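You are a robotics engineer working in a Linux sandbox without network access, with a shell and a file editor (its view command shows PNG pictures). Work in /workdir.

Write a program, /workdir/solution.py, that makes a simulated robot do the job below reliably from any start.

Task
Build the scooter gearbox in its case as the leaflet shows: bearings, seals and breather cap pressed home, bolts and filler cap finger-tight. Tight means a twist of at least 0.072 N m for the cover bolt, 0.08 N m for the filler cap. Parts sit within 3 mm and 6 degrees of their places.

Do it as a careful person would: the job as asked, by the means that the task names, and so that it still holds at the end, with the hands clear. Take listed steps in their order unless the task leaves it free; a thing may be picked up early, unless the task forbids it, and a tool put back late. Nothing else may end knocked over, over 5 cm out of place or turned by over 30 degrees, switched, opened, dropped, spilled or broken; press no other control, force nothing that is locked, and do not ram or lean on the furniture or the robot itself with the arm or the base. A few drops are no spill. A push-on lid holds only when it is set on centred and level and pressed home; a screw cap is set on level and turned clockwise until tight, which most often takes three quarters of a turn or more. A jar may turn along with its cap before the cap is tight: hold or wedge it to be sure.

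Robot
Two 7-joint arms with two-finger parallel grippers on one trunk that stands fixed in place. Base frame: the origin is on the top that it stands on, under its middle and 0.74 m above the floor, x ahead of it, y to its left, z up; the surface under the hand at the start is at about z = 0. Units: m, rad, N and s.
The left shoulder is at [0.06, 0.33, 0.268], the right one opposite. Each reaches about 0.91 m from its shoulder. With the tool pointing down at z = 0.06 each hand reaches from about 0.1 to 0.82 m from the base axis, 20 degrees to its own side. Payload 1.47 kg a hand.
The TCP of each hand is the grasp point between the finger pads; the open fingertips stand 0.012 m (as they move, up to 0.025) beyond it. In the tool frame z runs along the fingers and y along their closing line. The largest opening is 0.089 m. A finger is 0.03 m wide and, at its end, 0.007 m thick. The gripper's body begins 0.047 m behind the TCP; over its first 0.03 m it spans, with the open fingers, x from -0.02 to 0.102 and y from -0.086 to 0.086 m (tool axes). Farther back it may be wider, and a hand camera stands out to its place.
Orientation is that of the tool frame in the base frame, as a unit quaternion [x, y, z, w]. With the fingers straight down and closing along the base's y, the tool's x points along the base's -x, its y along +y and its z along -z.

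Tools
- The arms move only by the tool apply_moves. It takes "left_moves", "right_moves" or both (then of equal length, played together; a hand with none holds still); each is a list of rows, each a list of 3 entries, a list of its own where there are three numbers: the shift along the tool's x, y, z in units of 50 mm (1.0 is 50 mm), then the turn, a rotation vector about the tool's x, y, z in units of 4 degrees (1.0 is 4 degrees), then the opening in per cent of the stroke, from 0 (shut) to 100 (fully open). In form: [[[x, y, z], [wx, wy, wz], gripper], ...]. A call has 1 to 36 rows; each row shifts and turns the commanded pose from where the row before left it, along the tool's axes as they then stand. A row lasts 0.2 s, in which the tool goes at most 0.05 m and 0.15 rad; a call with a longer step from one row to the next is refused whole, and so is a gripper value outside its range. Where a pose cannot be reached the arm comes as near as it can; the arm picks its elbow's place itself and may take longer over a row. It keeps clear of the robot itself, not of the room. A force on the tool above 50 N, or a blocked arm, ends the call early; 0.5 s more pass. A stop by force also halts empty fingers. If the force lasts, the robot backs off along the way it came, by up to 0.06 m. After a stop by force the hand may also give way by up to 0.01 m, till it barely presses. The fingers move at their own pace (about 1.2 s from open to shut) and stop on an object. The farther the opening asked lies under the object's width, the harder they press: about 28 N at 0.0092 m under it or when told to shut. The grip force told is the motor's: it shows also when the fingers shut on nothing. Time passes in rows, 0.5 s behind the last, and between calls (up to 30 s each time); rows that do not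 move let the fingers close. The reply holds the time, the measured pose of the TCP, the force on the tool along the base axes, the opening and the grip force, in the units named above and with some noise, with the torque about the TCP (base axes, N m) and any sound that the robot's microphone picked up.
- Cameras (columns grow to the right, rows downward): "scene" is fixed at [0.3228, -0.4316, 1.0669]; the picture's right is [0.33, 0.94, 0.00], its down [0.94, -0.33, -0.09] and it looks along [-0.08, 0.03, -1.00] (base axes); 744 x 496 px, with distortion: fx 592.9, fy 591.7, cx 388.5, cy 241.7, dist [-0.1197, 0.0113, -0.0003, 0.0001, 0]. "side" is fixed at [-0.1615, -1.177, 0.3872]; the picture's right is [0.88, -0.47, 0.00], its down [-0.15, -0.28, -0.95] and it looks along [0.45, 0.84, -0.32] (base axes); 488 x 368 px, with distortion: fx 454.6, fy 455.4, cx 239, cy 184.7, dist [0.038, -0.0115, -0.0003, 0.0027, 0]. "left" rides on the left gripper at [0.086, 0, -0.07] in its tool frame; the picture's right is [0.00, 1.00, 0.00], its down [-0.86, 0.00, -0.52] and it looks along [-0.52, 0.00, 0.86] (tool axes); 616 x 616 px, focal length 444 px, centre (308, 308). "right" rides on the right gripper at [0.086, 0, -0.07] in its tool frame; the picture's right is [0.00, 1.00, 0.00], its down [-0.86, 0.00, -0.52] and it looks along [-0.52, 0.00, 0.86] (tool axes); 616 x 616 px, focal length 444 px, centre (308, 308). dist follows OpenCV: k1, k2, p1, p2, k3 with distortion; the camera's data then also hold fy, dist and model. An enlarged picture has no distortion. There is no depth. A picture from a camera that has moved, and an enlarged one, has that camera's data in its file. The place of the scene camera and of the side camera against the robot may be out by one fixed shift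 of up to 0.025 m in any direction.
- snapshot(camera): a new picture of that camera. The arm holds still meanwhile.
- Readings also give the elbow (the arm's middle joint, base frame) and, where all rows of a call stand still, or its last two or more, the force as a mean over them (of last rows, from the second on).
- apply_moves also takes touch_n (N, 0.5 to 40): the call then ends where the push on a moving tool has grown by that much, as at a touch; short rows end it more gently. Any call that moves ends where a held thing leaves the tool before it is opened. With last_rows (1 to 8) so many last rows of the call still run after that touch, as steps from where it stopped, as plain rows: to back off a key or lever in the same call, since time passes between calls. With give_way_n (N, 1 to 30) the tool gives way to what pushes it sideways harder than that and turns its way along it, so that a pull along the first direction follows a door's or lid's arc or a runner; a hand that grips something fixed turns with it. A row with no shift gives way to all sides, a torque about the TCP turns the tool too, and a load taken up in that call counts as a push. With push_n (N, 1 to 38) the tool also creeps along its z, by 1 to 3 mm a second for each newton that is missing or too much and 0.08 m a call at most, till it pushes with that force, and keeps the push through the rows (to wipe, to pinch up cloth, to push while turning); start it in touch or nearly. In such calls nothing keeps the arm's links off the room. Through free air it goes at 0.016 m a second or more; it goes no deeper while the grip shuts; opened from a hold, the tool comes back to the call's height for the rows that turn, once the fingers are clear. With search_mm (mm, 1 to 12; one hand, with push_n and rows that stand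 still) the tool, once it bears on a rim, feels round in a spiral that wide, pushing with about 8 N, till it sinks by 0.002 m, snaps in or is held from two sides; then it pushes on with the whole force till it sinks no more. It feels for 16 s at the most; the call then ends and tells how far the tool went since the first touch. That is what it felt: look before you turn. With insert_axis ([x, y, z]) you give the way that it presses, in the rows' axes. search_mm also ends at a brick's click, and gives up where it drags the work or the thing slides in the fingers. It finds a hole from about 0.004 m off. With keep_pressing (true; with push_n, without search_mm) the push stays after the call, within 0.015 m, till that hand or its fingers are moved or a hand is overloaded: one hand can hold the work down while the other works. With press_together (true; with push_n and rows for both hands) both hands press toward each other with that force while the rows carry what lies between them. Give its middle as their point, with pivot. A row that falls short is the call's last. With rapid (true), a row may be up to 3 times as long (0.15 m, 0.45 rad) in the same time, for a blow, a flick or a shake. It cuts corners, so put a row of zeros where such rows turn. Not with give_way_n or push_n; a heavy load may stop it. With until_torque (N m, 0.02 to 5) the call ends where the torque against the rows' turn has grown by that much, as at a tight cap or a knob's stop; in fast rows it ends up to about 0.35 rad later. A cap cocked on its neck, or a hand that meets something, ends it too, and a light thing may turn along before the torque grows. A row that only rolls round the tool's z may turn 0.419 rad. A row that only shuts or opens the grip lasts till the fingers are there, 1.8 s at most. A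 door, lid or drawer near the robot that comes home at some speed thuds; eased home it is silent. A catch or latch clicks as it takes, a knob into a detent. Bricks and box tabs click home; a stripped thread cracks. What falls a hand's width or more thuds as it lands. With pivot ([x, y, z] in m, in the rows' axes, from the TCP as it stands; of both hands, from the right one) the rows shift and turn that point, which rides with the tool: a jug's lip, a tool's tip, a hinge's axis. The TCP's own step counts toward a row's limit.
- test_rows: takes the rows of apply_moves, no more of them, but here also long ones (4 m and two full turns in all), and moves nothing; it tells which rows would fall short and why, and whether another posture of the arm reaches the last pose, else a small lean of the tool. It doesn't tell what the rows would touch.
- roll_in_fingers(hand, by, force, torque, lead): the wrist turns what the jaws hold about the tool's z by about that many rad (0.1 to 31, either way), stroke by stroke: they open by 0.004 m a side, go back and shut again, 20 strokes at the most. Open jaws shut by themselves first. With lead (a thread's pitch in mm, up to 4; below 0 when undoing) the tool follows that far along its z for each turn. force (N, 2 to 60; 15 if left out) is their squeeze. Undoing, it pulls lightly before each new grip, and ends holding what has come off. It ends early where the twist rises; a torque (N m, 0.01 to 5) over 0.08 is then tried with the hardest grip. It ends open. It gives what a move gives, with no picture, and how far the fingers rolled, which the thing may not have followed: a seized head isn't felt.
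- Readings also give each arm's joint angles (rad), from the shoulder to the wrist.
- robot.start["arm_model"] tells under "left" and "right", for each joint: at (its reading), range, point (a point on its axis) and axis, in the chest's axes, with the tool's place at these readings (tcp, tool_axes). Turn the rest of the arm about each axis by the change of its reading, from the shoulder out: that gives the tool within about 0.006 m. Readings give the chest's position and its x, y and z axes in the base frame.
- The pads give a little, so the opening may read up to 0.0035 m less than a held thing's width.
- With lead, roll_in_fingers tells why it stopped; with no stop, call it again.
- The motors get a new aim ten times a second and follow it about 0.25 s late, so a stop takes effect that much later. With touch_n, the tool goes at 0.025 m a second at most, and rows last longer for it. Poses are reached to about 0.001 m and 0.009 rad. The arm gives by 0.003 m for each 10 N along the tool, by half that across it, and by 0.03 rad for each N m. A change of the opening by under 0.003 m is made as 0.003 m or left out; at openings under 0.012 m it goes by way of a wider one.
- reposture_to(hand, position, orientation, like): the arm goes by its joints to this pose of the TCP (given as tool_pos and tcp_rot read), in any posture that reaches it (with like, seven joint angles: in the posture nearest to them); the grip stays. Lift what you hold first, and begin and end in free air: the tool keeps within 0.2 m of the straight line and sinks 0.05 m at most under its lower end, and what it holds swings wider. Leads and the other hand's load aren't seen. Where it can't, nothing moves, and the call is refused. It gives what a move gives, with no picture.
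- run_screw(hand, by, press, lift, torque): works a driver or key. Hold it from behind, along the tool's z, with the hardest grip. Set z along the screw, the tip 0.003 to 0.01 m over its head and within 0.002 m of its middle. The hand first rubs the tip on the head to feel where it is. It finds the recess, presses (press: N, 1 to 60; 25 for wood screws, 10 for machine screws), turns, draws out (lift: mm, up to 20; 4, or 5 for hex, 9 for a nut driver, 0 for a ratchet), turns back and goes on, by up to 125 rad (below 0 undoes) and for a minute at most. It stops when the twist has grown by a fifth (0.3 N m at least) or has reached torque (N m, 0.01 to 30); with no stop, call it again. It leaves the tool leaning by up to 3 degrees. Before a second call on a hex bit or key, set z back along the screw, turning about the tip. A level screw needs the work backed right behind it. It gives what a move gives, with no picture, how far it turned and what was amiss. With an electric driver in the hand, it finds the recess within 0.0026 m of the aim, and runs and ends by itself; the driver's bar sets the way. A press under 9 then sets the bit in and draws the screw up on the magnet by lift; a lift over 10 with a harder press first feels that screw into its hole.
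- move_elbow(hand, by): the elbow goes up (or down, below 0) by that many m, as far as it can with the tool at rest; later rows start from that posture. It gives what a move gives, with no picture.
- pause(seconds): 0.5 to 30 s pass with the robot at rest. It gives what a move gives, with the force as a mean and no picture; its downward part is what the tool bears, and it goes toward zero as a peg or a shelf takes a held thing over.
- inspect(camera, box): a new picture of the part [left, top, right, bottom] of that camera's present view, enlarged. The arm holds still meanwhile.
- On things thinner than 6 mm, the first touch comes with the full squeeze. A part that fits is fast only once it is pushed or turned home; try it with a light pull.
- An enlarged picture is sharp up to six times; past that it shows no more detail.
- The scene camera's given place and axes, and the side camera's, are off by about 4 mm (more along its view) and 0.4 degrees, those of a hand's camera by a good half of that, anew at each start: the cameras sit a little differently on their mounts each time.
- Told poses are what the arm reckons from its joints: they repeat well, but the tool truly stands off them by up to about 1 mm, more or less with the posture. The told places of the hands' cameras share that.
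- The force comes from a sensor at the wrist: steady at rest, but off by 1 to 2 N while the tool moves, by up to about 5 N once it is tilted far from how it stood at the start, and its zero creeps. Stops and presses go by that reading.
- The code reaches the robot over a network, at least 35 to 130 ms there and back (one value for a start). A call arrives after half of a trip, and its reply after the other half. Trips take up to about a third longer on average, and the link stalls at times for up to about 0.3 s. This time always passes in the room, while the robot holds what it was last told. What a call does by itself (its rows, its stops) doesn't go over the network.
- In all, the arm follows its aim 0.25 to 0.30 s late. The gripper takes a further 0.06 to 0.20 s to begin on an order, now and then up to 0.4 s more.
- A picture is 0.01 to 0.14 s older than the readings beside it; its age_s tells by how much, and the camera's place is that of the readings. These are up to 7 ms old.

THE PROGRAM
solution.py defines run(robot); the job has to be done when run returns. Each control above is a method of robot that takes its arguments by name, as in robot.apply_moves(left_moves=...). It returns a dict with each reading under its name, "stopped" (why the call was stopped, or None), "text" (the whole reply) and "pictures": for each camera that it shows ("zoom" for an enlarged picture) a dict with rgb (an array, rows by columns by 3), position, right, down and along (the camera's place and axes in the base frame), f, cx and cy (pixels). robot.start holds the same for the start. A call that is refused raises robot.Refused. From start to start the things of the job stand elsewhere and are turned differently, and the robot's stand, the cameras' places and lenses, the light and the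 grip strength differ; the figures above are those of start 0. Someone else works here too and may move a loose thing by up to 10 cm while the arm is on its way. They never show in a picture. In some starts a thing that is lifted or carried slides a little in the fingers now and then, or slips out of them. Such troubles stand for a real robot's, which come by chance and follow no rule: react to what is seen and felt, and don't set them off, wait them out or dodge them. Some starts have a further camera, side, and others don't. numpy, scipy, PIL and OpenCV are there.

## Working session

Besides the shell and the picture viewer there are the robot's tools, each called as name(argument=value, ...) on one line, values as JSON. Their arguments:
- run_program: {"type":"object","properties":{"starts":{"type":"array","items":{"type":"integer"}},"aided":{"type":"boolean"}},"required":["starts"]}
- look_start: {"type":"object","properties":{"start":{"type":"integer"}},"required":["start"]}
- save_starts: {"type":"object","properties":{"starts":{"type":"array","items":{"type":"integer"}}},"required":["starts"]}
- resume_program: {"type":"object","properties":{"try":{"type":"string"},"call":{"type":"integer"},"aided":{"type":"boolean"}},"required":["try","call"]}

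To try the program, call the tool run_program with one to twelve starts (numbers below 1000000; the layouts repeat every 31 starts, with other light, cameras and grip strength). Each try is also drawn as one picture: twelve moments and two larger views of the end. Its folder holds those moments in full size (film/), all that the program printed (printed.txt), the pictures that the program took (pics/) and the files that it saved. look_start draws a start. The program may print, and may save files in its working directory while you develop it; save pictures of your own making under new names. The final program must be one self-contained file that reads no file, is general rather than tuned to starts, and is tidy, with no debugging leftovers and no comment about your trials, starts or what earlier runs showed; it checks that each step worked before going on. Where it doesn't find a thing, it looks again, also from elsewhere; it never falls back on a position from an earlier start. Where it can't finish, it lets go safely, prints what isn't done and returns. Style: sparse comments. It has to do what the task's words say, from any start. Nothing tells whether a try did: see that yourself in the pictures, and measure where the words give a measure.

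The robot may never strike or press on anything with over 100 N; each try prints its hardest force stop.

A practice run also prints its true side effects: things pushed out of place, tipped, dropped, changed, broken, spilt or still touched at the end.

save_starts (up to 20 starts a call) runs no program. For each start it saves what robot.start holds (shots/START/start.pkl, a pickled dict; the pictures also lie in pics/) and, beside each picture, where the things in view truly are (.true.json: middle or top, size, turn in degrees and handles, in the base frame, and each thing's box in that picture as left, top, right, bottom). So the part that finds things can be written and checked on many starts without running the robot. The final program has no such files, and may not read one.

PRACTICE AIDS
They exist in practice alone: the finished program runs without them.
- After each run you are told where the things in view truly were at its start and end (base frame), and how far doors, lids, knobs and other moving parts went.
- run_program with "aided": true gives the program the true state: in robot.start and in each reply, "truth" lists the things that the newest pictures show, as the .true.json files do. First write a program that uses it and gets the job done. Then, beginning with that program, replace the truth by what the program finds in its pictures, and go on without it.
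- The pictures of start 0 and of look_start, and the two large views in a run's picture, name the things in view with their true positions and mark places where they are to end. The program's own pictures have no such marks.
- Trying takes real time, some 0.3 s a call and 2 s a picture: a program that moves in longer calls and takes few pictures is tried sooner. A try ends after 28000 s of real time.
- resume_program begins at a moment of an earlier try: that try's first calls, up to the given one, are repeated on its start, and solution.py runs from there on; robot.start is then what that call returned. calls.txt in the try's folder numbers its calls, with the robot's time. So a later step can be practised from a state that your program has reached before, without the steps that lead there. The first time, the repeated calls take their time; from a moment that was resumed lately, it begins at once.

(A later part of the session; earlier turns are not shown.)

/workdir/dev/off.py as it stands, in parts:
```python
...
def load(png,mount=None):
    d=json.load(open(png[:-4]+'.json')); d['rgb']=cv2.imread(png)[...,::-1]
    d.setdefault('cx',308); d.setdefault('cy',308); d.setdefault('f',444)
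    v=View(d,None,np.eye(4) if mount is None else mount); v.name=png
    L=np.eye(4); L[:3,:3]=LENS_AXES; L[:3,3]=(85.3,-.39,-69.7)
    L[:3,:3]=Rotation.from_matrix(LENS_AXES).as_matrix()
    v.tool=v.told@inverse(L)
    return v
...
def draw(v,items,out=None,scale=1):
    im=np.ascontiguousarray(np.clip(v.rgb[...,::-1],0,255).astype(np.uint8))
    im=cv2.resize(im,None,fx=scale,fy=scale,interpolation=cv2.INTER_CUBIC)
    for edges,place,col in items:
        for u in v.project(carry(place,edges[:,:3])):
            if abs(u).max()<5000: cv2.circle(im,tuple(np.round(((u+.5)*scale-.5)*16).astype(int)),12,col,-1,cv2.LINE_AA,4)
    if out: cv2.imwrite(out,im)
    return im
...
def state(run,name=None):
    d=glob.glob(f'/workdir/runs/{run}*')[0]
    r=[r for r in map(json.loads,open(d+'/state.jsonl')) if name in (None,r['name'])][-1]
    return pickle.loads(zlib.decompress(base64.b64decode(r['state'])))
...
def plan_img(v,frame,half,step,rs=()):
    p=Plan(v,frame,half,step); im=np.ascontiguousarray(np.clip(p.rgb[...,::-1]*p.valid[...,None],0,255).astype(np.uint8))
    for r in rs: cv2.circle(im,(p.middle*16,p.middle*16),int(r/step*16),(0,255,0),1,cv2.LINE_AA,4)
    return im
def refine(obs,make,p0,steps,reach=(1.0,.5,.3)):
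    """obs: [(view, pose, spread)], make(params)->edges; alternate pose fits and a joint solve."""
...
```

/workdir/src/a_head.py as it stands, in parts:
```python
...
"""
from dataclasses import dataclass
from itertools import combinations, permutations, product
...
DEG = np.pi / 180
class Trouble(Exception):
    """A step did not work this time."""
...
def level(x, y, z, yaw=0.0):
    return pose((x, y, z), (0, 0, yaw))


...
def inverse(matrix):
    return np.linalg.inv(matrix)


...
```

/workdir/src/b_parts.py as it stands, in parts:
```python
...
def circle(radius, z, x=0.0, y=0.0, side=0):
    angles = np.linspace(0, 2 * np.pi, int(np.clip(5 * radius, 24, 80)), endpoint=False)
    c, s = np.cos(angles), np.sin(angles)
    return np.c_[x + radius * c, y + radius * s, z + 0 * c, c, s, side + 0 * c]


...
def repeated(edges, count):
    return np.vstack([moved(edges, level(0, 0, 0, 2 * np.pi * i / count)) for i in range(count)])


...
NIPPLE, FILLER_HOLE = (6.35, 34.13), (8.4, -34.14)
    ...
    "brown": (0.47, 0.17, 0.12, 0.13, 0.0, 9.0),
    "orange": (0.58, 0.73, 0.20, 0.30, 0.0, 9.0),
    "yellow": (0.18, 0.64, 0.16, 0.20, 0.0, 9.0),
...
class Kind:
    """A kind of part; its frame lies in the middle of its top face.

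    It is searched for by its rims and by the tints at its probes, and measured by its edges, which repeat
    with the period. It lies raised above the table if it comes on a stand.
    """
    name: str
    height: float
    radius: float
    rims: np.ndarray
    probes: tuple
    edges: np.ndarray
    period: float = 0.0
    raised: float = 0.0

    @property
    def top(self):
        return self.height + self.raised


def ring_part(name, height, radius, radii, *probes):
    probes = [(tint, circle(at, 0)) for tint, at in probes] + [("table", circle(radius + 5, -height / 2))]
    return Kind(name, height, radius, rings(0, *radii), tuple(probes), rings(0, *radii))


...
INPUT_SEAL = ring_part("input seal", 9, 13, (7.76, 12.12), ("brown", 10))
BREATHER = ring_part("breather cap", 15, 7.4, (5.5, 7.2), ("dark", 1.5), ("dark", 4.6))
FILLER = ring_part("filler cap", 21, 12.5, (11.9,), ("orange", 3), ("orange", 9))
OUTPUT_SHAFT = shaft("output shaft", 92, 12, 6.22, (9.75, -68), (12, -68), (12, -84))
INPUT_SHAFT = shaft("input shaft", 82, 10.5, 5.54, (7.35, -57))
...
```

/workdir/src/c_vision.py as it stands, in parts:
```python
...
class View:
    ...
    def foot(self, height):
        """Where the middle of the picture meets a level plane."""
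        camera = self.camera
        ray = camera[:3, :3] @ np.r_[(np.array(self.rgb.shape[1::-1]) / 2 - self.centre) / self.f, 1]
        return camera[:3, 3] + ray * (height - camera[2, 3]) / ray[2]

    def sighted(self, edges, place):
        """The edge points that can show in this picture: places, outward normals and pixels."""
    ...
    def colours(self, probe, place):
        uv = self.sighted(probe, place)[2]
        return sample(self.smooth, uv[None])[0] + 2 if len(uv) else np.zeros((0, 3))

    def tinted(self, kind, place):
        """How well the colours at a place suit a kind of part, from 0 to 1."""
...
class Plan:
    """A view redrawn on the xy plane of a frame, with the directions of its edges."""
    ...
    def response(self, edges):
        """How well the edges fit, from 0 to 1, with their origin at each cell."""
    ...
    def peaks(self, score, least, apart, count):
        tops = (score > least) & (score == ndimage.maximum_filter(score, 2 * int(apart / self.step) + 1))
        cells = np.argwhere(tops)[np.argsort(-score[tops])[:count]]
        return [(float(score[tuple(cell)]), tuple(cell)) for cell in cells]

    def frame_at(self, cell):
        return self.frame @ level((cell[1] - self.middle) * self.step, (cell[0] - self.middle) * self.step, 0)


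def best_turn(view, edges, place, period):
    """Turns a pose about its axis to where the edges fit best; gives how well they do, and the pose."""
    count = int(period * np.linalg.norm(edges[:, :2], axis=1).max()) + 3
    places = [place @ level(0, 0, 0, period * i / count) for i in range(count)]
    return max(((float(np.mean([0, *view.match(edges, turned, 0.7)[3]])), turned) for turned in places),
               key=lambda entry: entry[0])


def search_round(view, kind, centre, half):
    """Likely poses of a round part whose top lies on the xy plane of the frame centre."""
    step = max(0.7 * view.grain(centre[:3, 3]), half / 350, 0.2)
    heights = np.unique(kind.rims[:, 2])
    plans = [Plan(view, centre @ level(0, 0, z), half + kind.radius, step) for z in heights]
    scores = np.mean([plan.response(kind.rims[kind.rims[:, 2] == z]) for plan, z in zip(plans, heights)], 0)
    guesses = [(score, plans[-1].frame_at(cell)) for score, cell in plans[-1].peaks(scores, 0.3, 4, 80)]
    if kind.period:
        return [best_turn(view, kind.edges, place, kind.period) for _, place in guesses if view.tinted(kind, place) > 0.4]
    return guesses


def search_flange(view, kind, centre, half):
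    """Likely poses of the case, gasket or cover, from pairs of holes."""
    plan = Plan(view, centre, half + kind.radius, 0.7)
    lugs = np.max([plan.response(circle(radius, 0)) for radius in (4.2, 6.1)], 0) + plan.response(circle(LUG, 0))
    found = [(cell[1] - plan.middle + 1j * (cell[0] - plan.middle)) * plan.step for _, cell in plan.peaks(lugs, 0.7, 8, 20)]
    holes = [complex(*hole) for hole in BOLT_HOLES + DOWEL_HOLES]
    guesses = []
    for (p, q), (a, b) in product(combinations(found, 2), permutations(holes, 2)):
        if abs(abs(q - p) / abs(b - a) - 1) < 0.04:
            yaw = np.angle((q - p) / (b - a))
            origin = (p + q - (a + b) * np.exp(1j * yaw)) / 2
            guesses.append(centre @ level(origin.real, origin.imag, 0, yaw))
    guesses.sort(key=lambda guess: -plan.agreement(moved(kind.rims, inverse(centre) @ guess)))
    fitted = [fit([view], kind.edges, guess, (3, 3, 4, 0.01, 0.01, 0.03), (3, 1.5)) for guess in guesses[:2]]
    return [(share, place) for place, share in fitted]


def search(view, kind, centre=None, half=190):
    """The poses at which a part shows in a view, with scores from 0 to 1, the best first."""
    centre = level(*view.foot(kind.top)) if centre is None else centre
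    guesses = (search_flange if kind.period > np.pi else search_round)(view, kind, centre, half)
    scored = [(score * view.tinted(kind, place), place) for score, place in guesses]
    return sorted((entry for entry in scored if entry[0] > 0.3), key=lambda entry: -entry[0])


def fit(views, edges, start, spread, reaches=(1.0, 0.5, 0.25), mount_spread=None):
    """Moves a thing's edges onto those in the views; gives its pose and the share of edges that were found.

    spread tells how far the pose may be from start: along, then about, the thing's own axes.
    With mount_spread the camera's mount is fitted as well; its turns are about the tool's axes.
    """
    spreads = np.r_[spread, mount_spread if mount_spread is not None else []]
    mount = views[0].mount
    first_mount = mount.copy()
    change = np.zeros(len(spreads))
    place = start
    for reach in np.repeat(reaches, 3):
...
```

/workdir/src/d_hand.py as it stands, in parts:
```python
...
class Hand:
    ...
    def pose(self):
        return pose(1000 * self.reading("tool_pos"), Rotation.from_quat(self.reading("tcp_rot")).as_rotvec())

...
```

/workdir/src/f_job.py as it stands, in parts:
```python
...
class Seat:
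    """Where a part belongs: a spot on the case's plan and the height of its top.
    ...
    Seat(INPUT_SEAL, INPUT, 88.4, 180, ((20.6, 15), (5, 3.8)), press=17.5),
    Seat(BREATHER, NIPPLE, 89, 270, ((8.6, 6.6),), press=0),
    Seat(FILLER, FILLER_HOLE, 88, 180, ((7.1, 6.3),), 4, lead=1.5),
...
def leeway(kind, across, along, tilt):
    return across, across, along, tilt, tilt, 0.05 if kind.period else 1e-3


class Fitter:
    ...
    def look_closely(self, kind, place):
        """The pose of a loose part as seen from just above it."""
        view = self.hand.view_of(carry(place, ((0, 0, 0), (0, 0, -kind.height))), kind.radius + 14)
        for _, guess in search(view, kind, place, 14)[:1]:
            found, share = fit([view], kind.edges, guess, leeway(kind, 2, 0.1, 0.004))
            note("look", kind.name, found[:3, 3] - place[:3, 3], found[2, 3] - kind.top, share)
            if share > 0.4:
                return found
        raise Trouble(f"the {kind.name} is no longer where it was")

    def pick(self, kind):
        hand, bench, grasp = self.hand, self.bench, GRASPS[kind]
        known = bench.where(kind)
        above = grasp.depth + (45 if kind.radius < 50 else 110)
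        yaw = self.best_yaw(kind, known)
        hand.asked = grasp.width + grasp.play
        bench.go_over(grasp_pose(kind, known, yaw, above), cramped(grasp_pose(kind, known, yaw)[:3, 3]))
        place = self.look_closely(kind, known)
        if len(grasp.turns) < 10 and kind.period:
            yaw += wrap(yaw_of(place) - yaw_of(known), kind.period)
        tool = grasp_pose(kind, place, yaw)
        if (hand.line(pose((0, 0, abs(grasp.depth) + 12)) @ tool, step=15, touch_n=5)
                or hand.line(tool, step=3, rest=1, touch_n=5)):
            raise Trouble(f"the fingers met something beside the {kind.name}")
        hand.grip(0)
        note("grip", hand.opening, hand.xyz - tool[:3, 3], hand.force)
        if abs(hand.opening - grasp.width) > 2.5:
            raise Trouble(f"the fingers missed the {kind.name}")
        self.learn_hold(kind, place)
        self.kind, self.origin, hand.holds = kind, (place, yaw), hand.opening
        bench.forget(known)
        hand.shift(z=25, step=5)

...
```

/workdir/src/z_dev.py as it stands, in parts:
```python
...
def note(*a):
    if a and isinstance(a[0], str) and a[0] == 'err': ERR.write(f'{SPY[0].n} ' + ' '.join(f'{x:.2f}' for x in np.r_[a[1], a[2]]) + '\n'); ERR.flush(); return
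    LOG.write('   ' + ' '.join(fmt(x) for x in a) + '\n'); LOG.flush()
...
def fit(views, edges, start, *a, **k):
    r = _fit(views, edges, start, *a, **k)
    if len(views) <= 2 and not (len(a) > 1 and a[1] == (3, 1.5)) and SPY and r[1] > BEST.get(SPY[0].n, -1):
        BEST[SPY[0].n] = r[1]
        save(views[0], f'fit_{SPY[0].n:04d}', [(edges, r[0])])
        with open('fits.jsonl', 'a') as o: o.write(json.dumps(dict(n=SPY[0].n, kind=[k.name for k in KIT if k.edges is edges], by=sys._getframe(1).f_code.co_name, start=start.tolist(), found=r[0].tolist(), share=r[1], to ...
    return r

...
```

View /tmp/m.jpg

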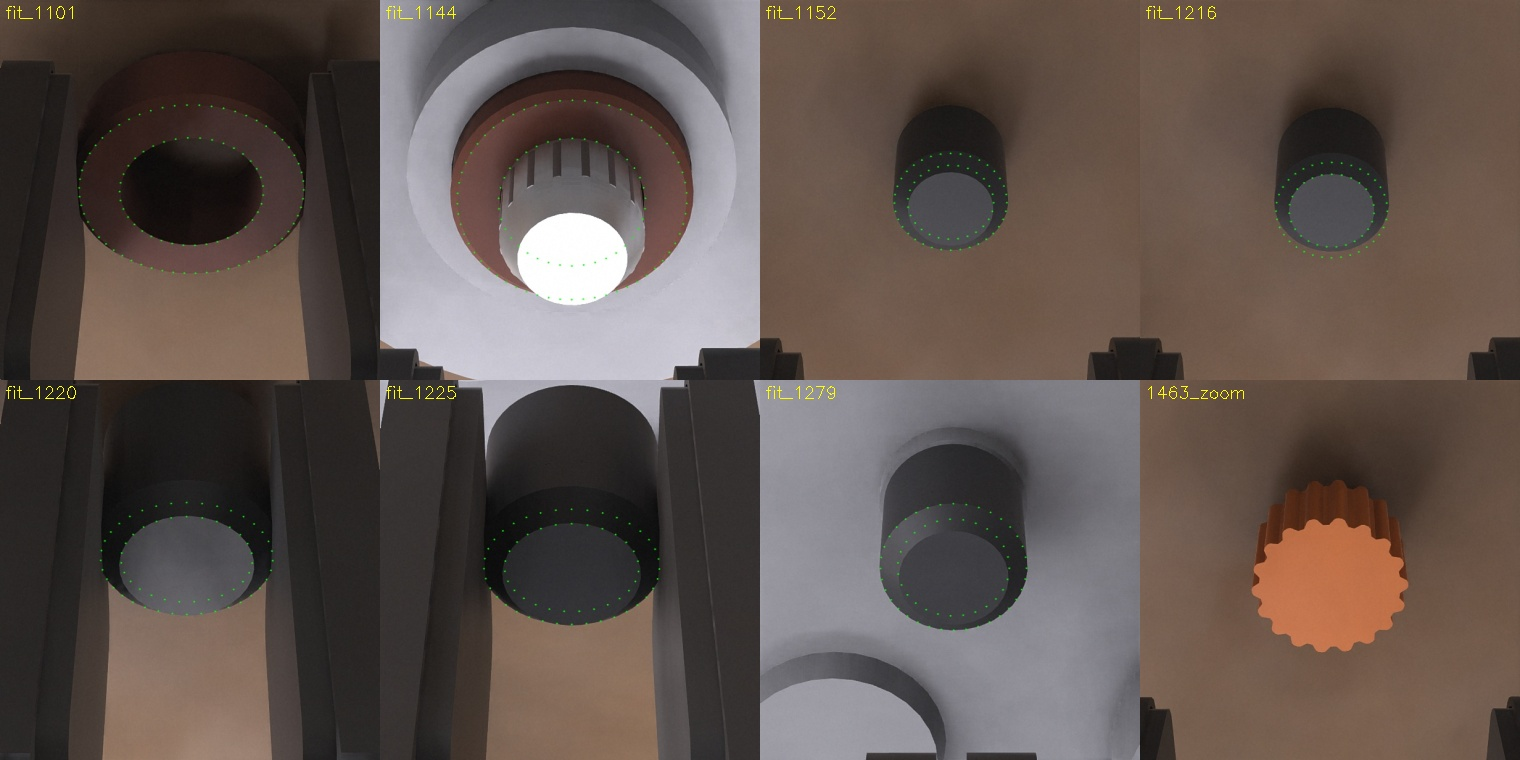

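```bash
cd /workdir && cat > dev/t6.py <<'E'
exec(open('/workdir/dev/off.py').read())
R='/workdir/runs/029_start0'
st=state('029'); mount=st['mount']
fits=[json.loads(l) for l in open(R+'/fits.jsonl')]
allp=sorted(glob.glob(R+'/pics/*.png'))
def view_for(told):
    best=min(allp,key=lambda p: np.linalg.norm(1000*np.array(json.load(open(p[:-4]+'.json'))['position'])-np.array(told)[:3,3]))
    return best
# numbering offset
print([os.path.basename(p) for p in allp][:30])
v=load(R+'/pics/1463_zoom.png',mount)
c=level(290,-725,21)
im=plan_img(v,c,18,0.05)
cv2.imwrite('/tmp/f.png',im)
g=im.astype(float); m=(g[...,2]>170)
ys,xs=np.nonzero(m); cx,cy=xs.mean(),ys.mean(); print((cx-360)*.05,(cy-360)*.05)
th=np.linspace(0,2*np.pi,720,endpoint=False); rr=np.arange(9,14,0.02)
P=ndimage.map_coordinates(g[...,2],[cy+np.outer(np.sin(th),rr)/.05,cx+np.outer(np.cos(th),rr)/.05],order=1)
r=rr[np.argmax(-np.gradient(ndimage.gaussian_filter1d(P,4,axis=1),axis=1),1)]
F=np.fft.rfft(r)/360; print(r.mean(),r.min(),r.max(),[(k,round(abs(F[k]),3),round(np.angle(F[k]),2)) for k in np.argsort(-abs(F))[1:7]])
print(r[:80])
E
python dev/t6.py
```

```text
['1139_zoom.png', '1148_zoom.png', '1149_zoom.png', '1152_zoom.png', '1153_zoom.png', '1156_zoom.png', '1157_zoom.png', '1161_zoom.png', '1162_zoom.png', '1165_zoom.png', '1166_zoom.png', '1170_zoom.png', '1171_zoom.png', '1175_zoom.png', '1179_zoom.png', '1198_zoom.png', '1199_right.png', '1201_zoom.png', '1202_right.png', '1224_zoom.png', '1232_zoom.png', '1239_zoom.png', '1240_zoom.png', '1243_zoom.png', '1244_zoom.png', '1247_zoom.png', '1248_zoom.png', '1251_zoom.png', '1252_zoom.png', '1255_zoom.png']
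-0.015241781350954399 -0.5185436176150546
11.93047222222216 11.279999999999951 12.559999999999924 [(np.int64(18), np.float64(0.678), np.float64(2.29)), (np.int64(54), np.float64(0.071), np.float64(-2.58)), (np.int64(36), np.float64(0.028), np.float64(1.5)), (np.int64(72), np.float64(0.015), np.float64(2.92)), (np.int64(144), np.float64(0.014), np.float64(2.65)), (np.int64(1), np.float64(0.013), np.float64(1.25))]
[11.38 11.32 11.3  11.3  11.3  11.3  11.3  11.32 11.34 11.34 11.34 11.42 11.5  11.7  11.78 11.92 12.06 12.16 12.3  12.34 12.38 12.42 12.5  12.52 12.54 12.52 12.52 12.5  12.5  12.48 12.44 12.4  12.36
 12.3  12.14 12.02 11.88 11.76 11.64 11.52 11.4  11.32 11.3  11.3  11.3  11.28 11.3  11.32 11.32 11.32 11.34 11.4  11.56 11.66 11.76 11.9  12.   12.16 12.26 12.4  12.44 12.46 12.5  12.52 12.52 12.52
 12.52 12.5  12.5  12.48 12.44 12.42 12.38 12.28 12.14 12.02 11.9  11.74 11.6  11.54]
```

View /tmp/f.png

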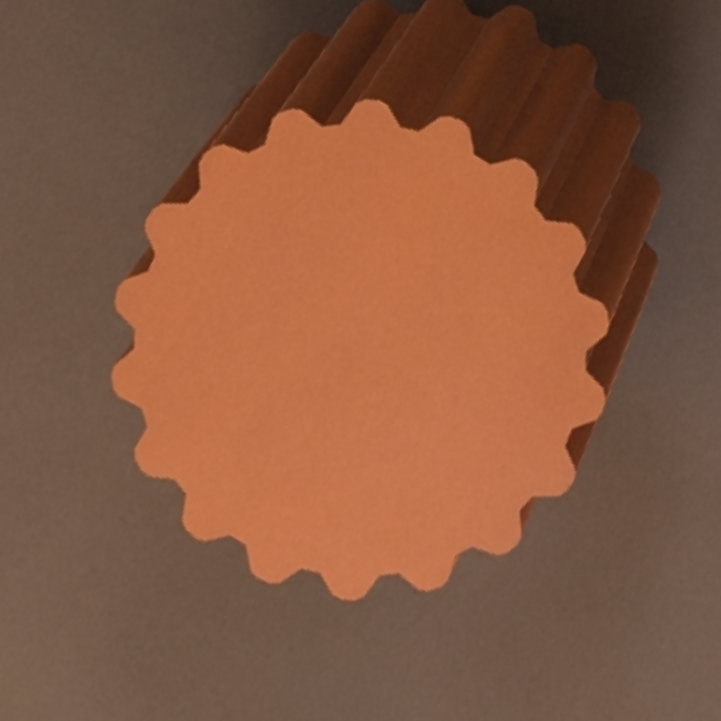

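```bash
cd /workdir && cat > dev/t6.py <<'E'
exec(open('/workdir/dev/off.py').read())
R='/workdir/runs/029_start0'
st=state('029'); mount=st['mount']
fits={f['n']:f for f in map(json.loads,open(R+'/fits.jsonl'))}
allp=sorted(glob.glob(R+'/pics/*.png'))
calls=[int(l.split()[0]) for l in open(R+'/log.txt') if l.split()[1:2] in (['inspec'],['snapsh'])]
pic=dict(zip(calls,allp))
def V(n):
    v=load(pic[n],mount); 
    if n in fits: v.told=np.array(fits[n]['told'])
    return v
def make(p): return np.vstack([circle(p[0],0),circle(p[1],p[2]),circle(p[1],p[3],side=1)])
obs=[]
for n,z in ((1152,15),(1184,15),(1216,15),(1220,15),(1279,89.3)):
    v=V(n); s=np.array(fits[n]['start']); s=level(s[0,3],s[1,3],z)
    g=max((fit([v],make((5.5,7.35,-1.8,-15)),s@level(x,y,0),(2,2,.01,.002,.002,.001),(1,.5,.25)) for x in (-1.5,0,1.5) for y in (-1.5,0,1.5)),key=lambda e:e[1])
    print(n,g[0][:3,3],g[1]); obs.append((v,g[0],np.array((2,2,.3,.005,.005,.001))))
p,poses=refine(obs,make,(5.5,7.35,-1.8,-15),np.array((.3,.3,.5,.5)),(.6,.4,.25))
print(p,[q[:3,3] for q in poses])
ims=[draw(o[0],[(o[0].sighted(make(p),np.eye(4)*0+q)[0] @ np.eye(3),np.eye(4),(0,255,0))]) for o,q in zip(obs,poses)]
cv2.imwrite('/tmp/b.jpg',cv2.resize(np.hstack(ims),None,fx=.5,fy=.5,interpolation=cv2.INTER_AREA))
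for n in (1216,1220,1225,1228,1246,1256,1279):
    v=V(n); s=np.array(fits[n]['start']); 
    g=max((fit([v],make(p),level(*s[:3,3])@level(x,y,0) if n in(1216,1279) else v.told@inverse(st['lens'])@pose((x,y,16.3),(0,np.pi,0)),(2,2,2,.02,.02,.001),(1,.5,.25)) for x in (-1.5,0,1.5) for y in (-1.5,0,1.5)),key=lambda e:e[1])
    h=inverse(v.told@inverse(st['lens']))@g[0]
    print(n,g[0][:3,3],h[:3,3],h[:2,2]/DEG,g[1])
E
python dev/t6.py
```

```text
1152 [ 251.04 -766.86   15.  ] 0.8205128205128205
1184 [ 250.97 -766.9    15.  ] 0.8205128205128205
1216 [ 250.99 -766.52   15.  ] 0.8076923076923077
1220 [ 251.38 -766.7    15.  ] 0.7948717948717948
1279 [ 273.76 -436.92   89.3 ] 0.7564102564102564Traceback (most recent call last):
  File "/workdir/dev/t6.py", line 18, in <module>
    p,poses=refine(obs,make,(5.5,7.35,-1.8,-15),np.array((.3,.3,.5,.5)),(.6,.4,.25))
            ~~~~~~^^^^^^^^^^^^^^^^^^^^^^^^^^^^^^^^^^^^^^^^^^^^^^^^^^^^^^^^^^^^^^^^^^
  File "<string>", line 54, in refine
    return func(*args, **kwargs)
    result = trf(vector_fun.fun, vector_fun.jac, x0, f0, J0, lb, ub, ftol, xtol,
                 gtol, max_nfev, x_scale, loss_function, tr_solver,
                 tr_options.copy(), verbose, callback=callback_wrapped)
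    return trf_no_bounds(
        fun, jac, x0, f0, J0, ftol, xtol, gtol, max_nfev, x_scale,
        loss_function, tr_solver, tr_options, verbose, callback=callback)
    f_new = fun(x_new)
    self._update_fun()
    ~~~~~~~~~~~~~~~~^^
    self.f = self.fun_wrapped(xp_copy(self.x))
             ~~~~~~~~~~~~~~~~^^^^^^^^^^^^^^^^^
    return np.atleast_1d(self.fun(x))
                         ~~~~~~~~^^^
    return self.f(x, *self.args, **self.kwargs)
           ~~~~~~^^^^^^^^^^^^^^^^^^^^^^^^^^^^^^
  File "<string>", line 51, in res
IndexError: boolean index did not match indexed array along axis 0; size of axis is 101 but size of corresponding boolean axis is 99
```

View /tmp/b.jpg

```text
The path /tmp/b.jpg does not exist. Please provide a valid path.
```

```bash
cd /workdir && python - <<'E'
s=open('dev/off.py').read()
s+='''
def circ(radius, z, x=0.0, y=0.0, side=0, n=48):
    a = np.linspace(0, 2 * np.pi, n, endpoint=False); c, s = np.cos(a), np.sin(a)
    return np.c_[x + radius * c, y + radius * s, z + 0 * c, c, s, side + 0 * c]
class Run:
    def __init__(self, name):
        self.dir = R = glob.glob(f'/workdir/runs/{name}*')[0]
        self.fits = {f['n']: f for f in map(json.loads, open(R + '/fits.jsonl'))} if os.path.exists(R + '/fits.jsonl') else {}
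        allp = [p for p in sorted(glob.glob(R + '/pics/*.png'), key=lambda p: int(os.path.basename(p).split('_')[0])) if not os.path.basename(p).startswith('000_')]
        calls = [int(l.split()[0]) for l in open(R + '/log.txt') if l.split()[1:2] in (['inspec'], ['snapsh'])]
        if len(allp) != len(calls): print('pics', len(allp), 'calls', len(calls))
        self.pic = dict(zip(calls, allp))
        try: st = state(name); self.mount, self.lens = st['mount'], st['lens']
        except Exception: self.mount, self.lens = np.eye(4), None
    def view(self, n):
        v = load(self.pic[n], self.mount)
        if n in self.fits: v.told = np.array(self.fits[n]['told']); v.tool = np.array(self.fits[n]['tool'])
        return v
def overlay(v, edges, place):
    return draw(v, [(v.sighted(edges, place)[0], np.eye(4), (0, 255, 0))])
def sheet(ims, out='/tmp/b.jpg', cols=4, size=380):
    ims = [cv2.resize(i, (size, size), interpolation=cv2.INTER_AREA) for i in ims]
    while len(ims) % cols: ims.append(ims[0] * 0)
    cv2.imwrite(out, np.vstack([np.hstack(ims[i:i + cols]) for i in range(0, len(ims), cols)]))
'''
open('dev/off.py','w').write(s)
E
cat > dev/t6.py <<'E'
exec(open('/workdir/dev/off.py').read())
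r=Run('029'); fits=r.fits
def make(p): return np.vstack([circ(p[0],0),circ(p[1],p[2]),circ(p[1],p[3],side=1)])
obs=[]
for n,z in ((1152,15),(1184,15),(1216,15),(1220,15),(1279,89.3),(1225,0),(1228,0),(1246,0)):
    v=r.view(n); s=np.array(fits[n]['start']); s=level(s[0,3],s[1,3],z) if z else v.tool@pose((0,0,16.3),(0,np.pi,0))
    g=max((fit([v],make((5.5,7.35,-1.8,-15)),s@level(x,y,0),(2,2,.01,.002,.002,.001),(1,.5,.25)) for x in (-1.5,0,1.5) for y in (-1.5,0,1.5)),key=lambda e:e[1])
    obs.append((v,g[0],np.array((2,2,.3,.005,.005,.001))))
p,poses=refine(obs,make,(5.5,7.35,-1.8,-15),np.array((.3,.3,.5,.5)),(.6,.4,.25))
print(p)
sheet([overlay(o[0],make(p),q) for o,q in zip(obs,poses)])
for o,q in zip(obs,poses):
    v=o[0]; g=fit([v],make(p),q,(1,1,1,.02,.02,.001)); h=inverse(v.tool)@g[0]
    print(g[0][:3,3],(g[0]-q)[:3,3],h[:3,3],h[:2,2]/DEG,round(g[1],2))
E
python dev/t6.py
```

```text
[  5.5    7.48  -2.03 -15.05]
[ 250.99 -766.71   14.76] [-0.01  0.02 -0.04] [ 1.47  0.42 69.44] [ 0.09 -0.05] 0.98
[ 250.94 -766.79   14.87] [-0.    0.02 -0.03] [ 1.52  0.63 70.03] [ 0.16 -0.1 ] 0.97
[ 251.   -766.57   15.14] [ 0. -0.  0.] [ 0.9   0.56 69.96] [ 0.18 -0.08] 0.98
[ 251.36 -766.61   14.95] [ 0.   -0.01  0.01] [ 0.35 -0.16 16.35] [ 0.21 -0.04] 0.95
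[ 273.98 -436.91   89.71] [ 0.04 -0.    0.06] [ 2.64 -0.03 68.46] [-0.74  0.18] 0.94
[ 273.73 -437.2   142.94] [ 0.02 -0.    0.01] [ 0.32 -0.17 16.38] [ 0.12 -0.11] 0.93
[ 272.84 -437.03  102.54] [-0.01  0.   -0.01] [ 0.37 -0.16 16.34] [ 0.09 -0.1 ] 0.9
[ 273.02 -437.77  102.72] [0.02 0.   0.01] [ 0.35 -0.16 16.34] [ 0.05 -0.1 ] 0.89
```

View /tmp/b.jpg

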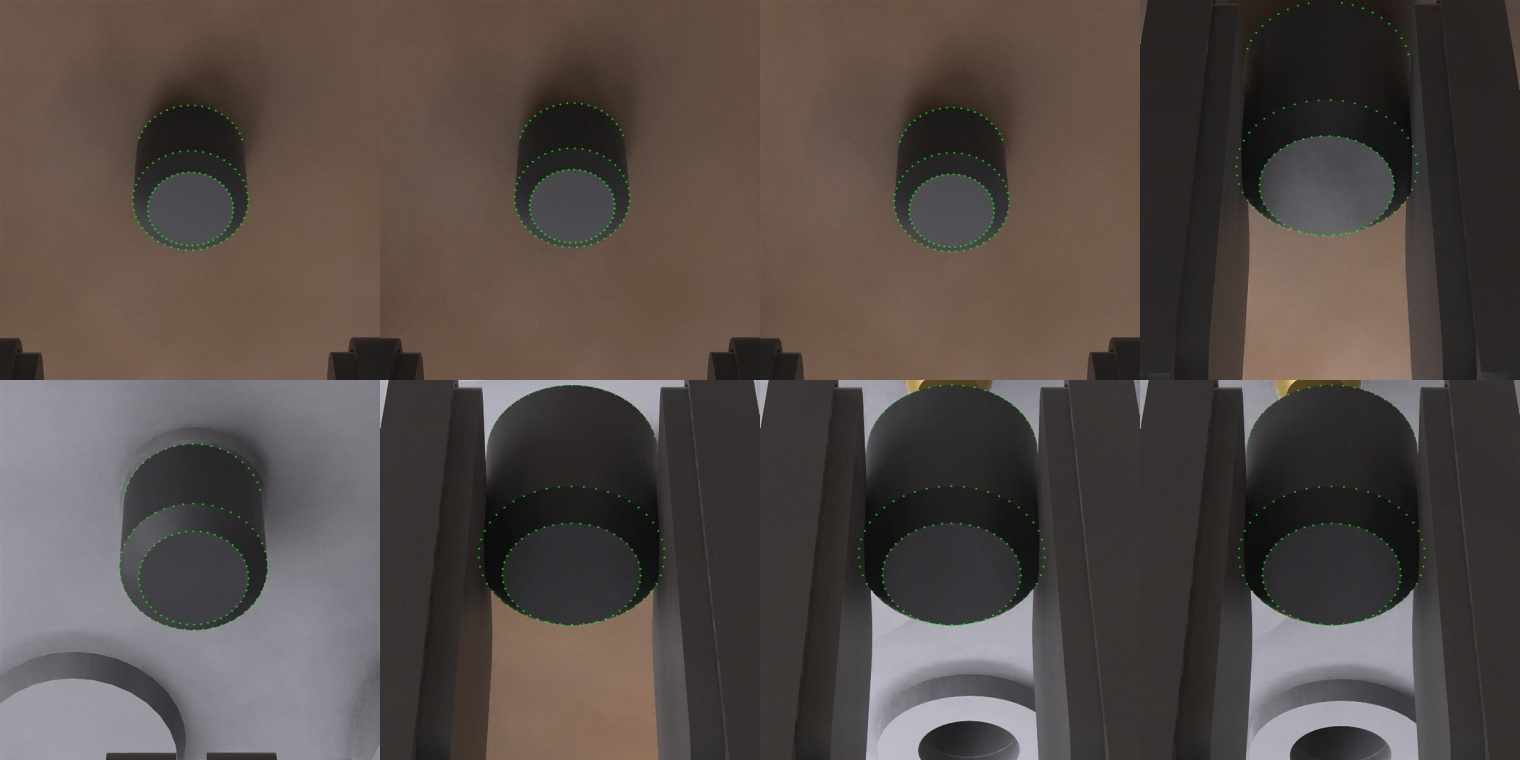

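```bash
cd /workdir && python - <<'E'
p='src/b_parts.py'
s=open(p).read()
s=s.replace('''BREATHER = ring_part("breather cap", 15, 7.4, (5.5, 7.2), ("dark", 1.5), ("dark", 4.6))
FILLER = ring_part("filler cap", 21, 12.5, (11.9,), ("orange", 3), ("orange", 9))
''','''BREATHER = replace(ring_part("breather cap", 15, 7.5, (5.5,), ("dark", 1.5), ("dark", 4.6)),
                   rims=np.vstack([circle(5.5, 0), circle(7.5, -2)]),
                   edges=np.vstack([circle(5.5, 0), circle(7.5, -2), circle(7.5, -15, side=1)]))
FLUTE = np.array([(12.52, 0, 0, 1, 0, 0), (11.13, 1.96, 0, 0.985, 0.174, 0),
                  (11.85, 1.13, 0, 0.62, 0.78, 0), (11.85, -1.13, 0, 0.62, -0.78, 0)])
FILLER = replace(ring_part("filler cap", 21, 12.5, (11.9,), ("orange", 3), ("orange", 9)),
                 edges=repeated(FLUTE, 18), period=20 * DEG, detail=0.9)
''')
s=s.replace('''    with the period. It lies raised above the table if it comes on a stand.
''','''    with the period. It lies raised above the table if it comes on a stand. The search ignores finer detail.
''').replace('''    raised: float = 0.0

''','''    raised: float = 0.0
    detail: float = 0.2

''')
open(p,'w').write(s)
p='src/a_head.py'
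s=open(p).read()
s=s.replace("import dataclass","import dataclass, replace")
open(p,'w').write(s)
p='src/c_vision.py'
s=open(p).read()
s=s.replace("half / 350, 0.2)","half / 350, kind.detail)")
open(p,'w').write(s)
E
cat > dev/t7.py <<'E'
exec(open('/workdir/dev/off.py').read())
r=Run('029'); ims=[]
for n in (1284,1316,1348,1380):
    v=r.view(n); g=search(v,FILLER,level(291,-724,21),14)
    print([(round(s,2),p[:3,3]) for s,p in g])
    for sp in ((2,2,.1,.004,.004,.05),(1,1,1,.02,.02,.05)):
        p,sh=fit([v],FILLER.edges,g[0][1],sp); print('  ',p[:3,3],p[:2,2]/DEG,sh)
    ims.append(overlay(v,FILLER.edges,p))
for n in (1152,1184,1216):
    v=r.view(n); g=search(v,BREATHER,level(250,-765,15),14); print([(round(s,2),p[:3,3]) for s,p in g])
sheet(ims[:2],cols=2,size=616)
E
python dev/t7.py; cat dev/t1.py
```

```text
[]
exec(open('/workdir/dev/off.py').read())
import time
TN={'large bearing':'large ball bearing','medium bearing':'medium ball bearing','small bearing':'small ball bearing','dowel':'hollow dowel','bolt':'cover bolt','gasket':'case gasket','cover':'gearbox cover'}
kinds=[LARGE_BEARING,MEDIUM_BEARING,SMALL_BEARING,OUTPUT_SHAFT,INPUT_SHAFT,COUNTERSHAFT,FINAL_GEAR,WASHER,DOWEL,BOLT,OUTPUT_SEAL,INPUT_SEAL,BREATHER,FILLER,CASE,GASKET,COVER]
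for s in map(int,sys.argv[1:]):
    vs=[load(p) for p in sorted(glob.glob(f'runs/008_start{s}/pics/*zoom.png'))[:10]]
    T=truth(s); t0=time.time()
    for k in kinds:
        c=[]
        for i,v in enumerate(vs):
            for val,f in search(v,k):
                tr=[t for t in T if t['name']==TN.get(k.name,k.name)]
                d=min([distance(f[:3,3],np.array(t['centre'])*1000) for t in tr]+[999])
                c.append((val,f'{val:.2f} v{i} {f[0,3]:.0f},{f[1,3]:.0f}'+(f' d{d:.0f}' if d<999 else '')))
        c.sort(reverse=True); print(s,k.name,*[x[1] for x in c[:8]],sep=' | ')
    print(time.time()-t0)Traceback (most recent call last):
  File "/workdir/dev/t7.py", line 7, in <module>
    p,sh=fit([v],FILLER.edges,g[0][1],sp); print('  ',p[:3,3],p[:2,2]/DEG,sh)
                              ~^^^
IndexError: list index out of range
```

View /tmp/b.jpg

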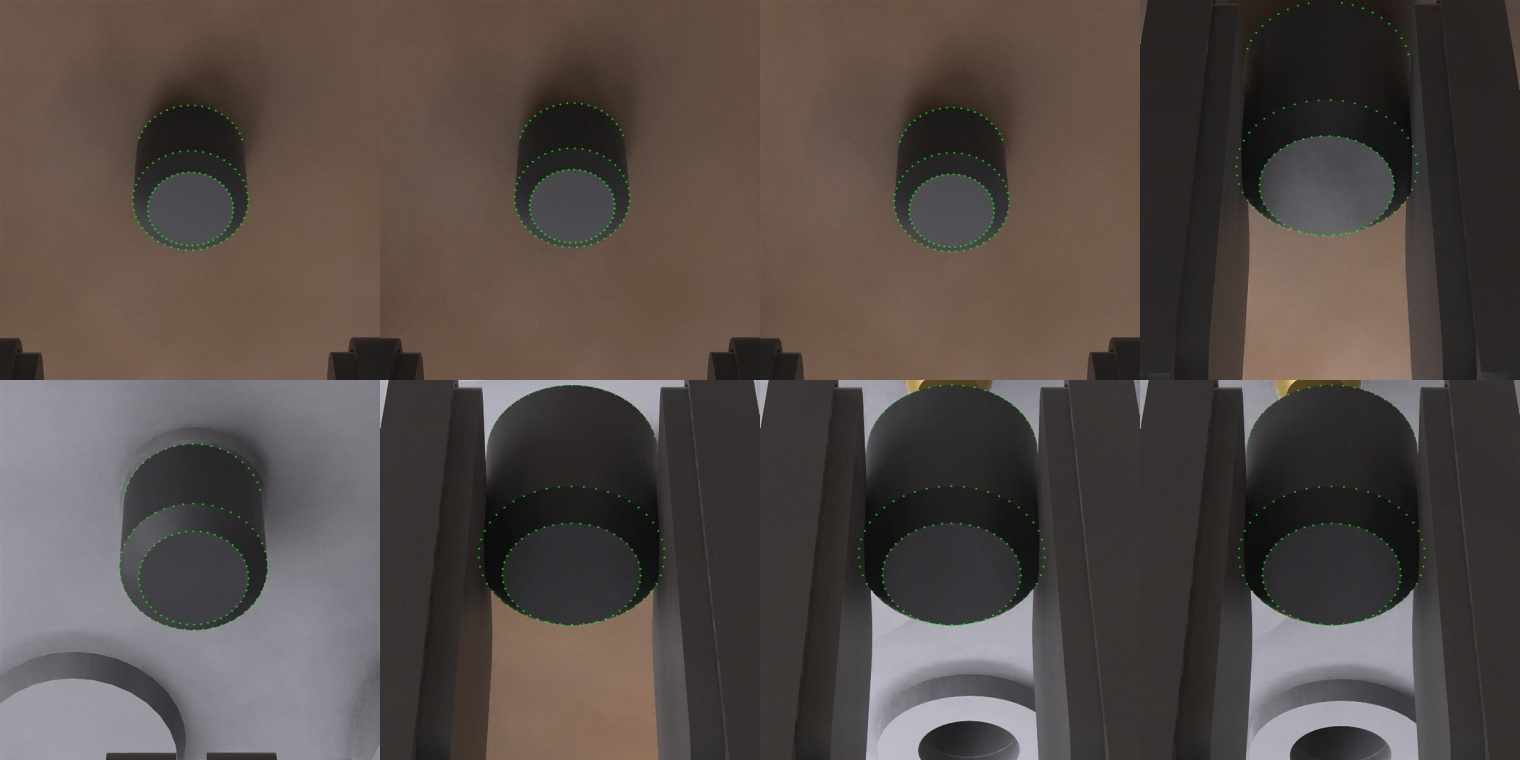

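```bash
cd /workdir && cat > dev/t7.py <<'E'
exec(open('/workdir/dev/off.py').read())
r=Run('029'); ims=[]
for n in (1284,1316):
    v=r.view(n); c=level(291,-724,21)
    pl=Plan(v,c,27,.9); sc=pl.response(FILLER.rims)
    for s,cell in pl.peaks(sc,.2,4,3):
        P=pl.frame_at(cell); print(round(s,2),P[:3,3],v.tinted(FILLER,P),best_turn(v,FILLER.edges,P,FILLER.period)[0])
        for t,pr in FILLER.probes:
            col=v.colours(pr,P); print('   ',t,np.median(col,0),np.median(np.log(col[:,:2]/col[:,1:]),0))
E
python dev/t7.py; ls runs
```

```text
0.86 [ 290.1 -725.8   21. ] 0.3588739978345257 0.9159944701901858
    orange [182.86 108.66  71.28] [0.52 0.42]
    orange [181.75 107.65  70.49] [0.52 0.43]
    table [98.88 77.95 64.21] [0.25 0.19]
0.29 [ 296.4 -746.5   21. ] 0.008147764405081493 0.2785864528182452
    orange [57.31 43.5  36.49] [0.25 0.19]
    orange [70.54 49.81 40.69] [0.25 0.2 ]
    table [86.74 69.82 58.96] [0.23 0.18]
0.86 [ 290.1 -725.8   21. ] 0.3466283229453431 0.916768396002397
    orange [187.01 110.74  72.8 ] [0.52 0.42]
    orange [185.32 109.47  71.5 ] [0.52 0.43]
    table [101.24  80.03  66.18] [0.25 0.19]
0.36 [ 294.6 -736.6   21. ] 0.5203151013101017 0.291003881087114
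    orange [133.43  75.56  45.83] [0.59 0.52]
    orange [80.42 44.27 36.88] [0.52 0.43]
    table [93.36 74.21 62.  ] [0.23 0.18]
0.29 [ 296.4 -746.5   21. ] 0.00515419068199769 0.2790581758501029
    orange [57.43 44.09 36.27] [0.25 0.19]
    orange [71.44 50.56 41.46] [0.25 0.2 ]
    table [89.03 71.7  60.85] [0.23 0.17]
003_start0
004_start0
005_start0
006_start0
007_start0
008_start0
008_start119
008_start12
008_start20
008_start21
008_start26
008_start5
008_start9
009_start0
010_start0
011_start0
012_start0
013_start0
014_start0
015_start0
015_start5
015_start9
016_start0
017_start0
018_start0
019_start0
020_start0
021_start0
022_start0
023_start0
024_start0
025_start0
026_start0
027_start0
028_start0
029_start0
```

```bash
cd /workdir && python - <<'E'
p='src/c_vision.py'
s=open(p).read()
old=s[s.index("    guesses = [(score, plans[-1].frame_at(cell))"):s.index("def search_flange")]
s=s.replace(old,'''    return [(score, plans[-1].frame_at(cell)) for score, cell in plans[-1].peaks(scores, 0.3, min(half / 10, 4), 80)]


''')
old=s[s.index("def search(view"):s.index("def fit(")]
s=s.replace(old,'''def search(view, kind, centre=None, half=190):
    """The poses at which a part shows in a view, by shape and tint, with scores from 0 to 1, the best first."""
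    centre = level(*view.foot(kind.top)) if centre is None else centre
    guesses = (search_flange if kind.period > np.pi else search_round)(view, kind, centre, half)
    if 0 < kind.period < np.pi:
        guesses = [best_turn(view, kind.edges, place, kind.period) for _, place in guesses if view.tinted(kind, place) > 0.4]
    scored = [(score * view.tinted(kind, place), place) for score, place in guesses]
    return sorted((entry for entry in scored if entry[0] > 0.3), key=lambda entry: -entry[0])


def measure(view, kind, centre, half, spread):
    """The pose of a part that is expected near centre, by shape alone, and the share of its edges that show."""
    guesses = [place for _, place in (search_flange if kind.period > np.pi else search_round)(view, kind, centre, half)[:4]]
    if 0 < kind.period < np.pi:
        guesses = [best_turn(view, kind.edges, place, kind.period)[1] for place in guesses]
    return max((fit([view], kind.edges, guess, spread) for guess in guesses + [centre]), key=lambda entry: entry[1])


''')
open(p,'w').write(s)
p='src/b_parts.py'
s=open(p).read()
s=s.replace('"orange": (0.58, 0.73, 0.20, 0.30','"orange": (0.57, 0.64, 0.20, 0.36')
open(p,'w').write(s)
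p='src/f_job.py'
s=open(p).read()
old=s[s.index("        for _, guess in search(view, kind, place, 14)"):s.index("    def pick(")]
s=s.replace(old,'''        found, share = measure(view, kind, place, 14, leeway(kind, 2, 0.1, 0.004))
        note("look", kind.name, found[:3, 3] - place[:3, 3], found[2, 3] - kind.top, share)
        if share < 0.4:
            raise Trouble(f"the {kind.name} is no longer where it was")
        return found

''')
s=s.replace("Seat(BREATHER, NIPPLE, 89, 270, ((8.6, 6.6),), press=0)","Seat(BREATHER, NIPPLE, 89.5, 270, ((8.3, 5.5),), press=0)")
open(p,'w').write(s)
E
cat > dev/t7.py <<'E'
exec(open('/workdir/dev/off.py').read())
r=Run('029'); ims=[]
for n in (1284,1316,1348,1380):
    v=r.view(n)
    for sp in ((2,2,.1,.004,.004,.05),(1,1,1,.02,.02,.05)):
        p,sh=measure(v,FILLER,level(291,-724,21),14,sp); print('  ',p[:3,3],p[:2,2]/DEG,sh)
    ims.append(overlay(v,FILLER.edges,p))
for n in (1152,1184,1216):
    v=r.view(n); p,sh=measure(v,BREATHER,level(250,-765,15),14,(2,2,.1,.004,.004,.001)); print(p[:3,3],sh)
ims=ims[:1]
for run in ('015_start0','015_start5','015_start9'):
    r=Run(run)
    for n,f in r.fits.items():
        if f['kind'] and f['kind'][0] in ('output shaft','input shaft','countershaft','final gear','thrust washer'):
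            print(run,n,f['kind'],f['by'],round(f['share'],2))
            if run=='015_start0': ims.append(cv2.imread(f'{r.dir}/fit_{n:04d}.jpg'))
sheet(ims,cols=4,size=380)
E
python dev/t7.py
```

```text
   [ 290.22 -725.82   20.95] [-0.09 -0.02] 1.0
   [ 290.18 -725.75   20.81] [-0.09 -0.12] 1.0
   [ 290.07 -725.96   20.97] [-0.1   0.01] 1.0
   [ 290.05 -725.92   20.89] [-0.12 -0.05] 1.0
   [ 289.83 -725.56   21.  ] [-0.07 -0.04] 1.0
   [ 289.82 -725.56   20.99] [-0.12 -0.07] 1.0
   [ 289.98 -725.52   20.99] [-0.06 -0.02] 1.0
   [ 289.98 -725.51   20.97] [-0.1  -0.05] 1.0
[ 251.01 -766.77   14.88] 0.9873417721518988
[ 250.95 -766.81   14.91] 0.9746835443037974
[ 250.99 -766.48   14.98] 0.9746835443037974
015_start0 324 ['output shaft'] look_closely 0.69
015_start0 326 ['output shaft'] look_closely 0.53
015_start0 329 ['output shaft'] dev_reference 0.62
015_start0 335 ['output shaft'] check_hold 0.6
015_start0 356 ['input shaft'] look_closely 0.86
015_start0 358 ['input shaft'] look_closely 0.61
015_start0 361 ['input shaft'] dev_reference 0.95
015_start0 367 ['input shaft'] check_hold 0.95
015_start0 386 ['countershaft'] look_closely 0.84
015_start0 388 ['countershaft'] look_closely 0.53
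015_start0 391 ['countershaft'] dev_reference 0.6
015_start0 397 ['countershaft'] check_hold 0.53
015_start0 419 ['final gear'] look_closely 0.86
015_start0 421 ['final gear'] look_closely 0.86
015_start0 424 ['final gear'] dev_reference 0.77
015_start0 430 ['final gear'] check_hold 0.65
015_start0 470 ['thrust washer'] look_closely 0.93
015_start0 472 ['thrust washer'] look_closely 0.89
015_start0 475 ['thrust washer'] dev_reference 1.0
015_start0 481 ['thrust washer'] check_hold 0.94
015_start9 180 ['output shaft'] look_closely 0.71
015_start9 182 ['output shaft'] look_closely 0.45
015_start9 185 ['output shaft'] dev_reference 0.76
015_start9 191 ['output shaft'] check_hold 0.48
015_start9 210 ['input shaft'] look_closely 0.88
015_start9 212 ['input shaft'] look_closely 0.74
015_start9 215 ['input shaft'] dev_reference 0.9
015_start9 221 ['input shaft'] check_hold 0.98
015_start9 250 ['countershaft'] look_closely 0.85
015_start9 252 ['countershaft'] look_closely 0.7
015_start9 255 ['countershaft'] dev_reference 0.62
015_start9 261 ['countershaft'] check_hold 0.54
015_start9 281 ['final gear'] look_closely 0.85
015_start9 283 ['final gear'] look_closely 0.85
015_start9 286 ['final gear'] dev_reference 0.78
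015_start9 292 ['final gear'] check_hold 0.66
```

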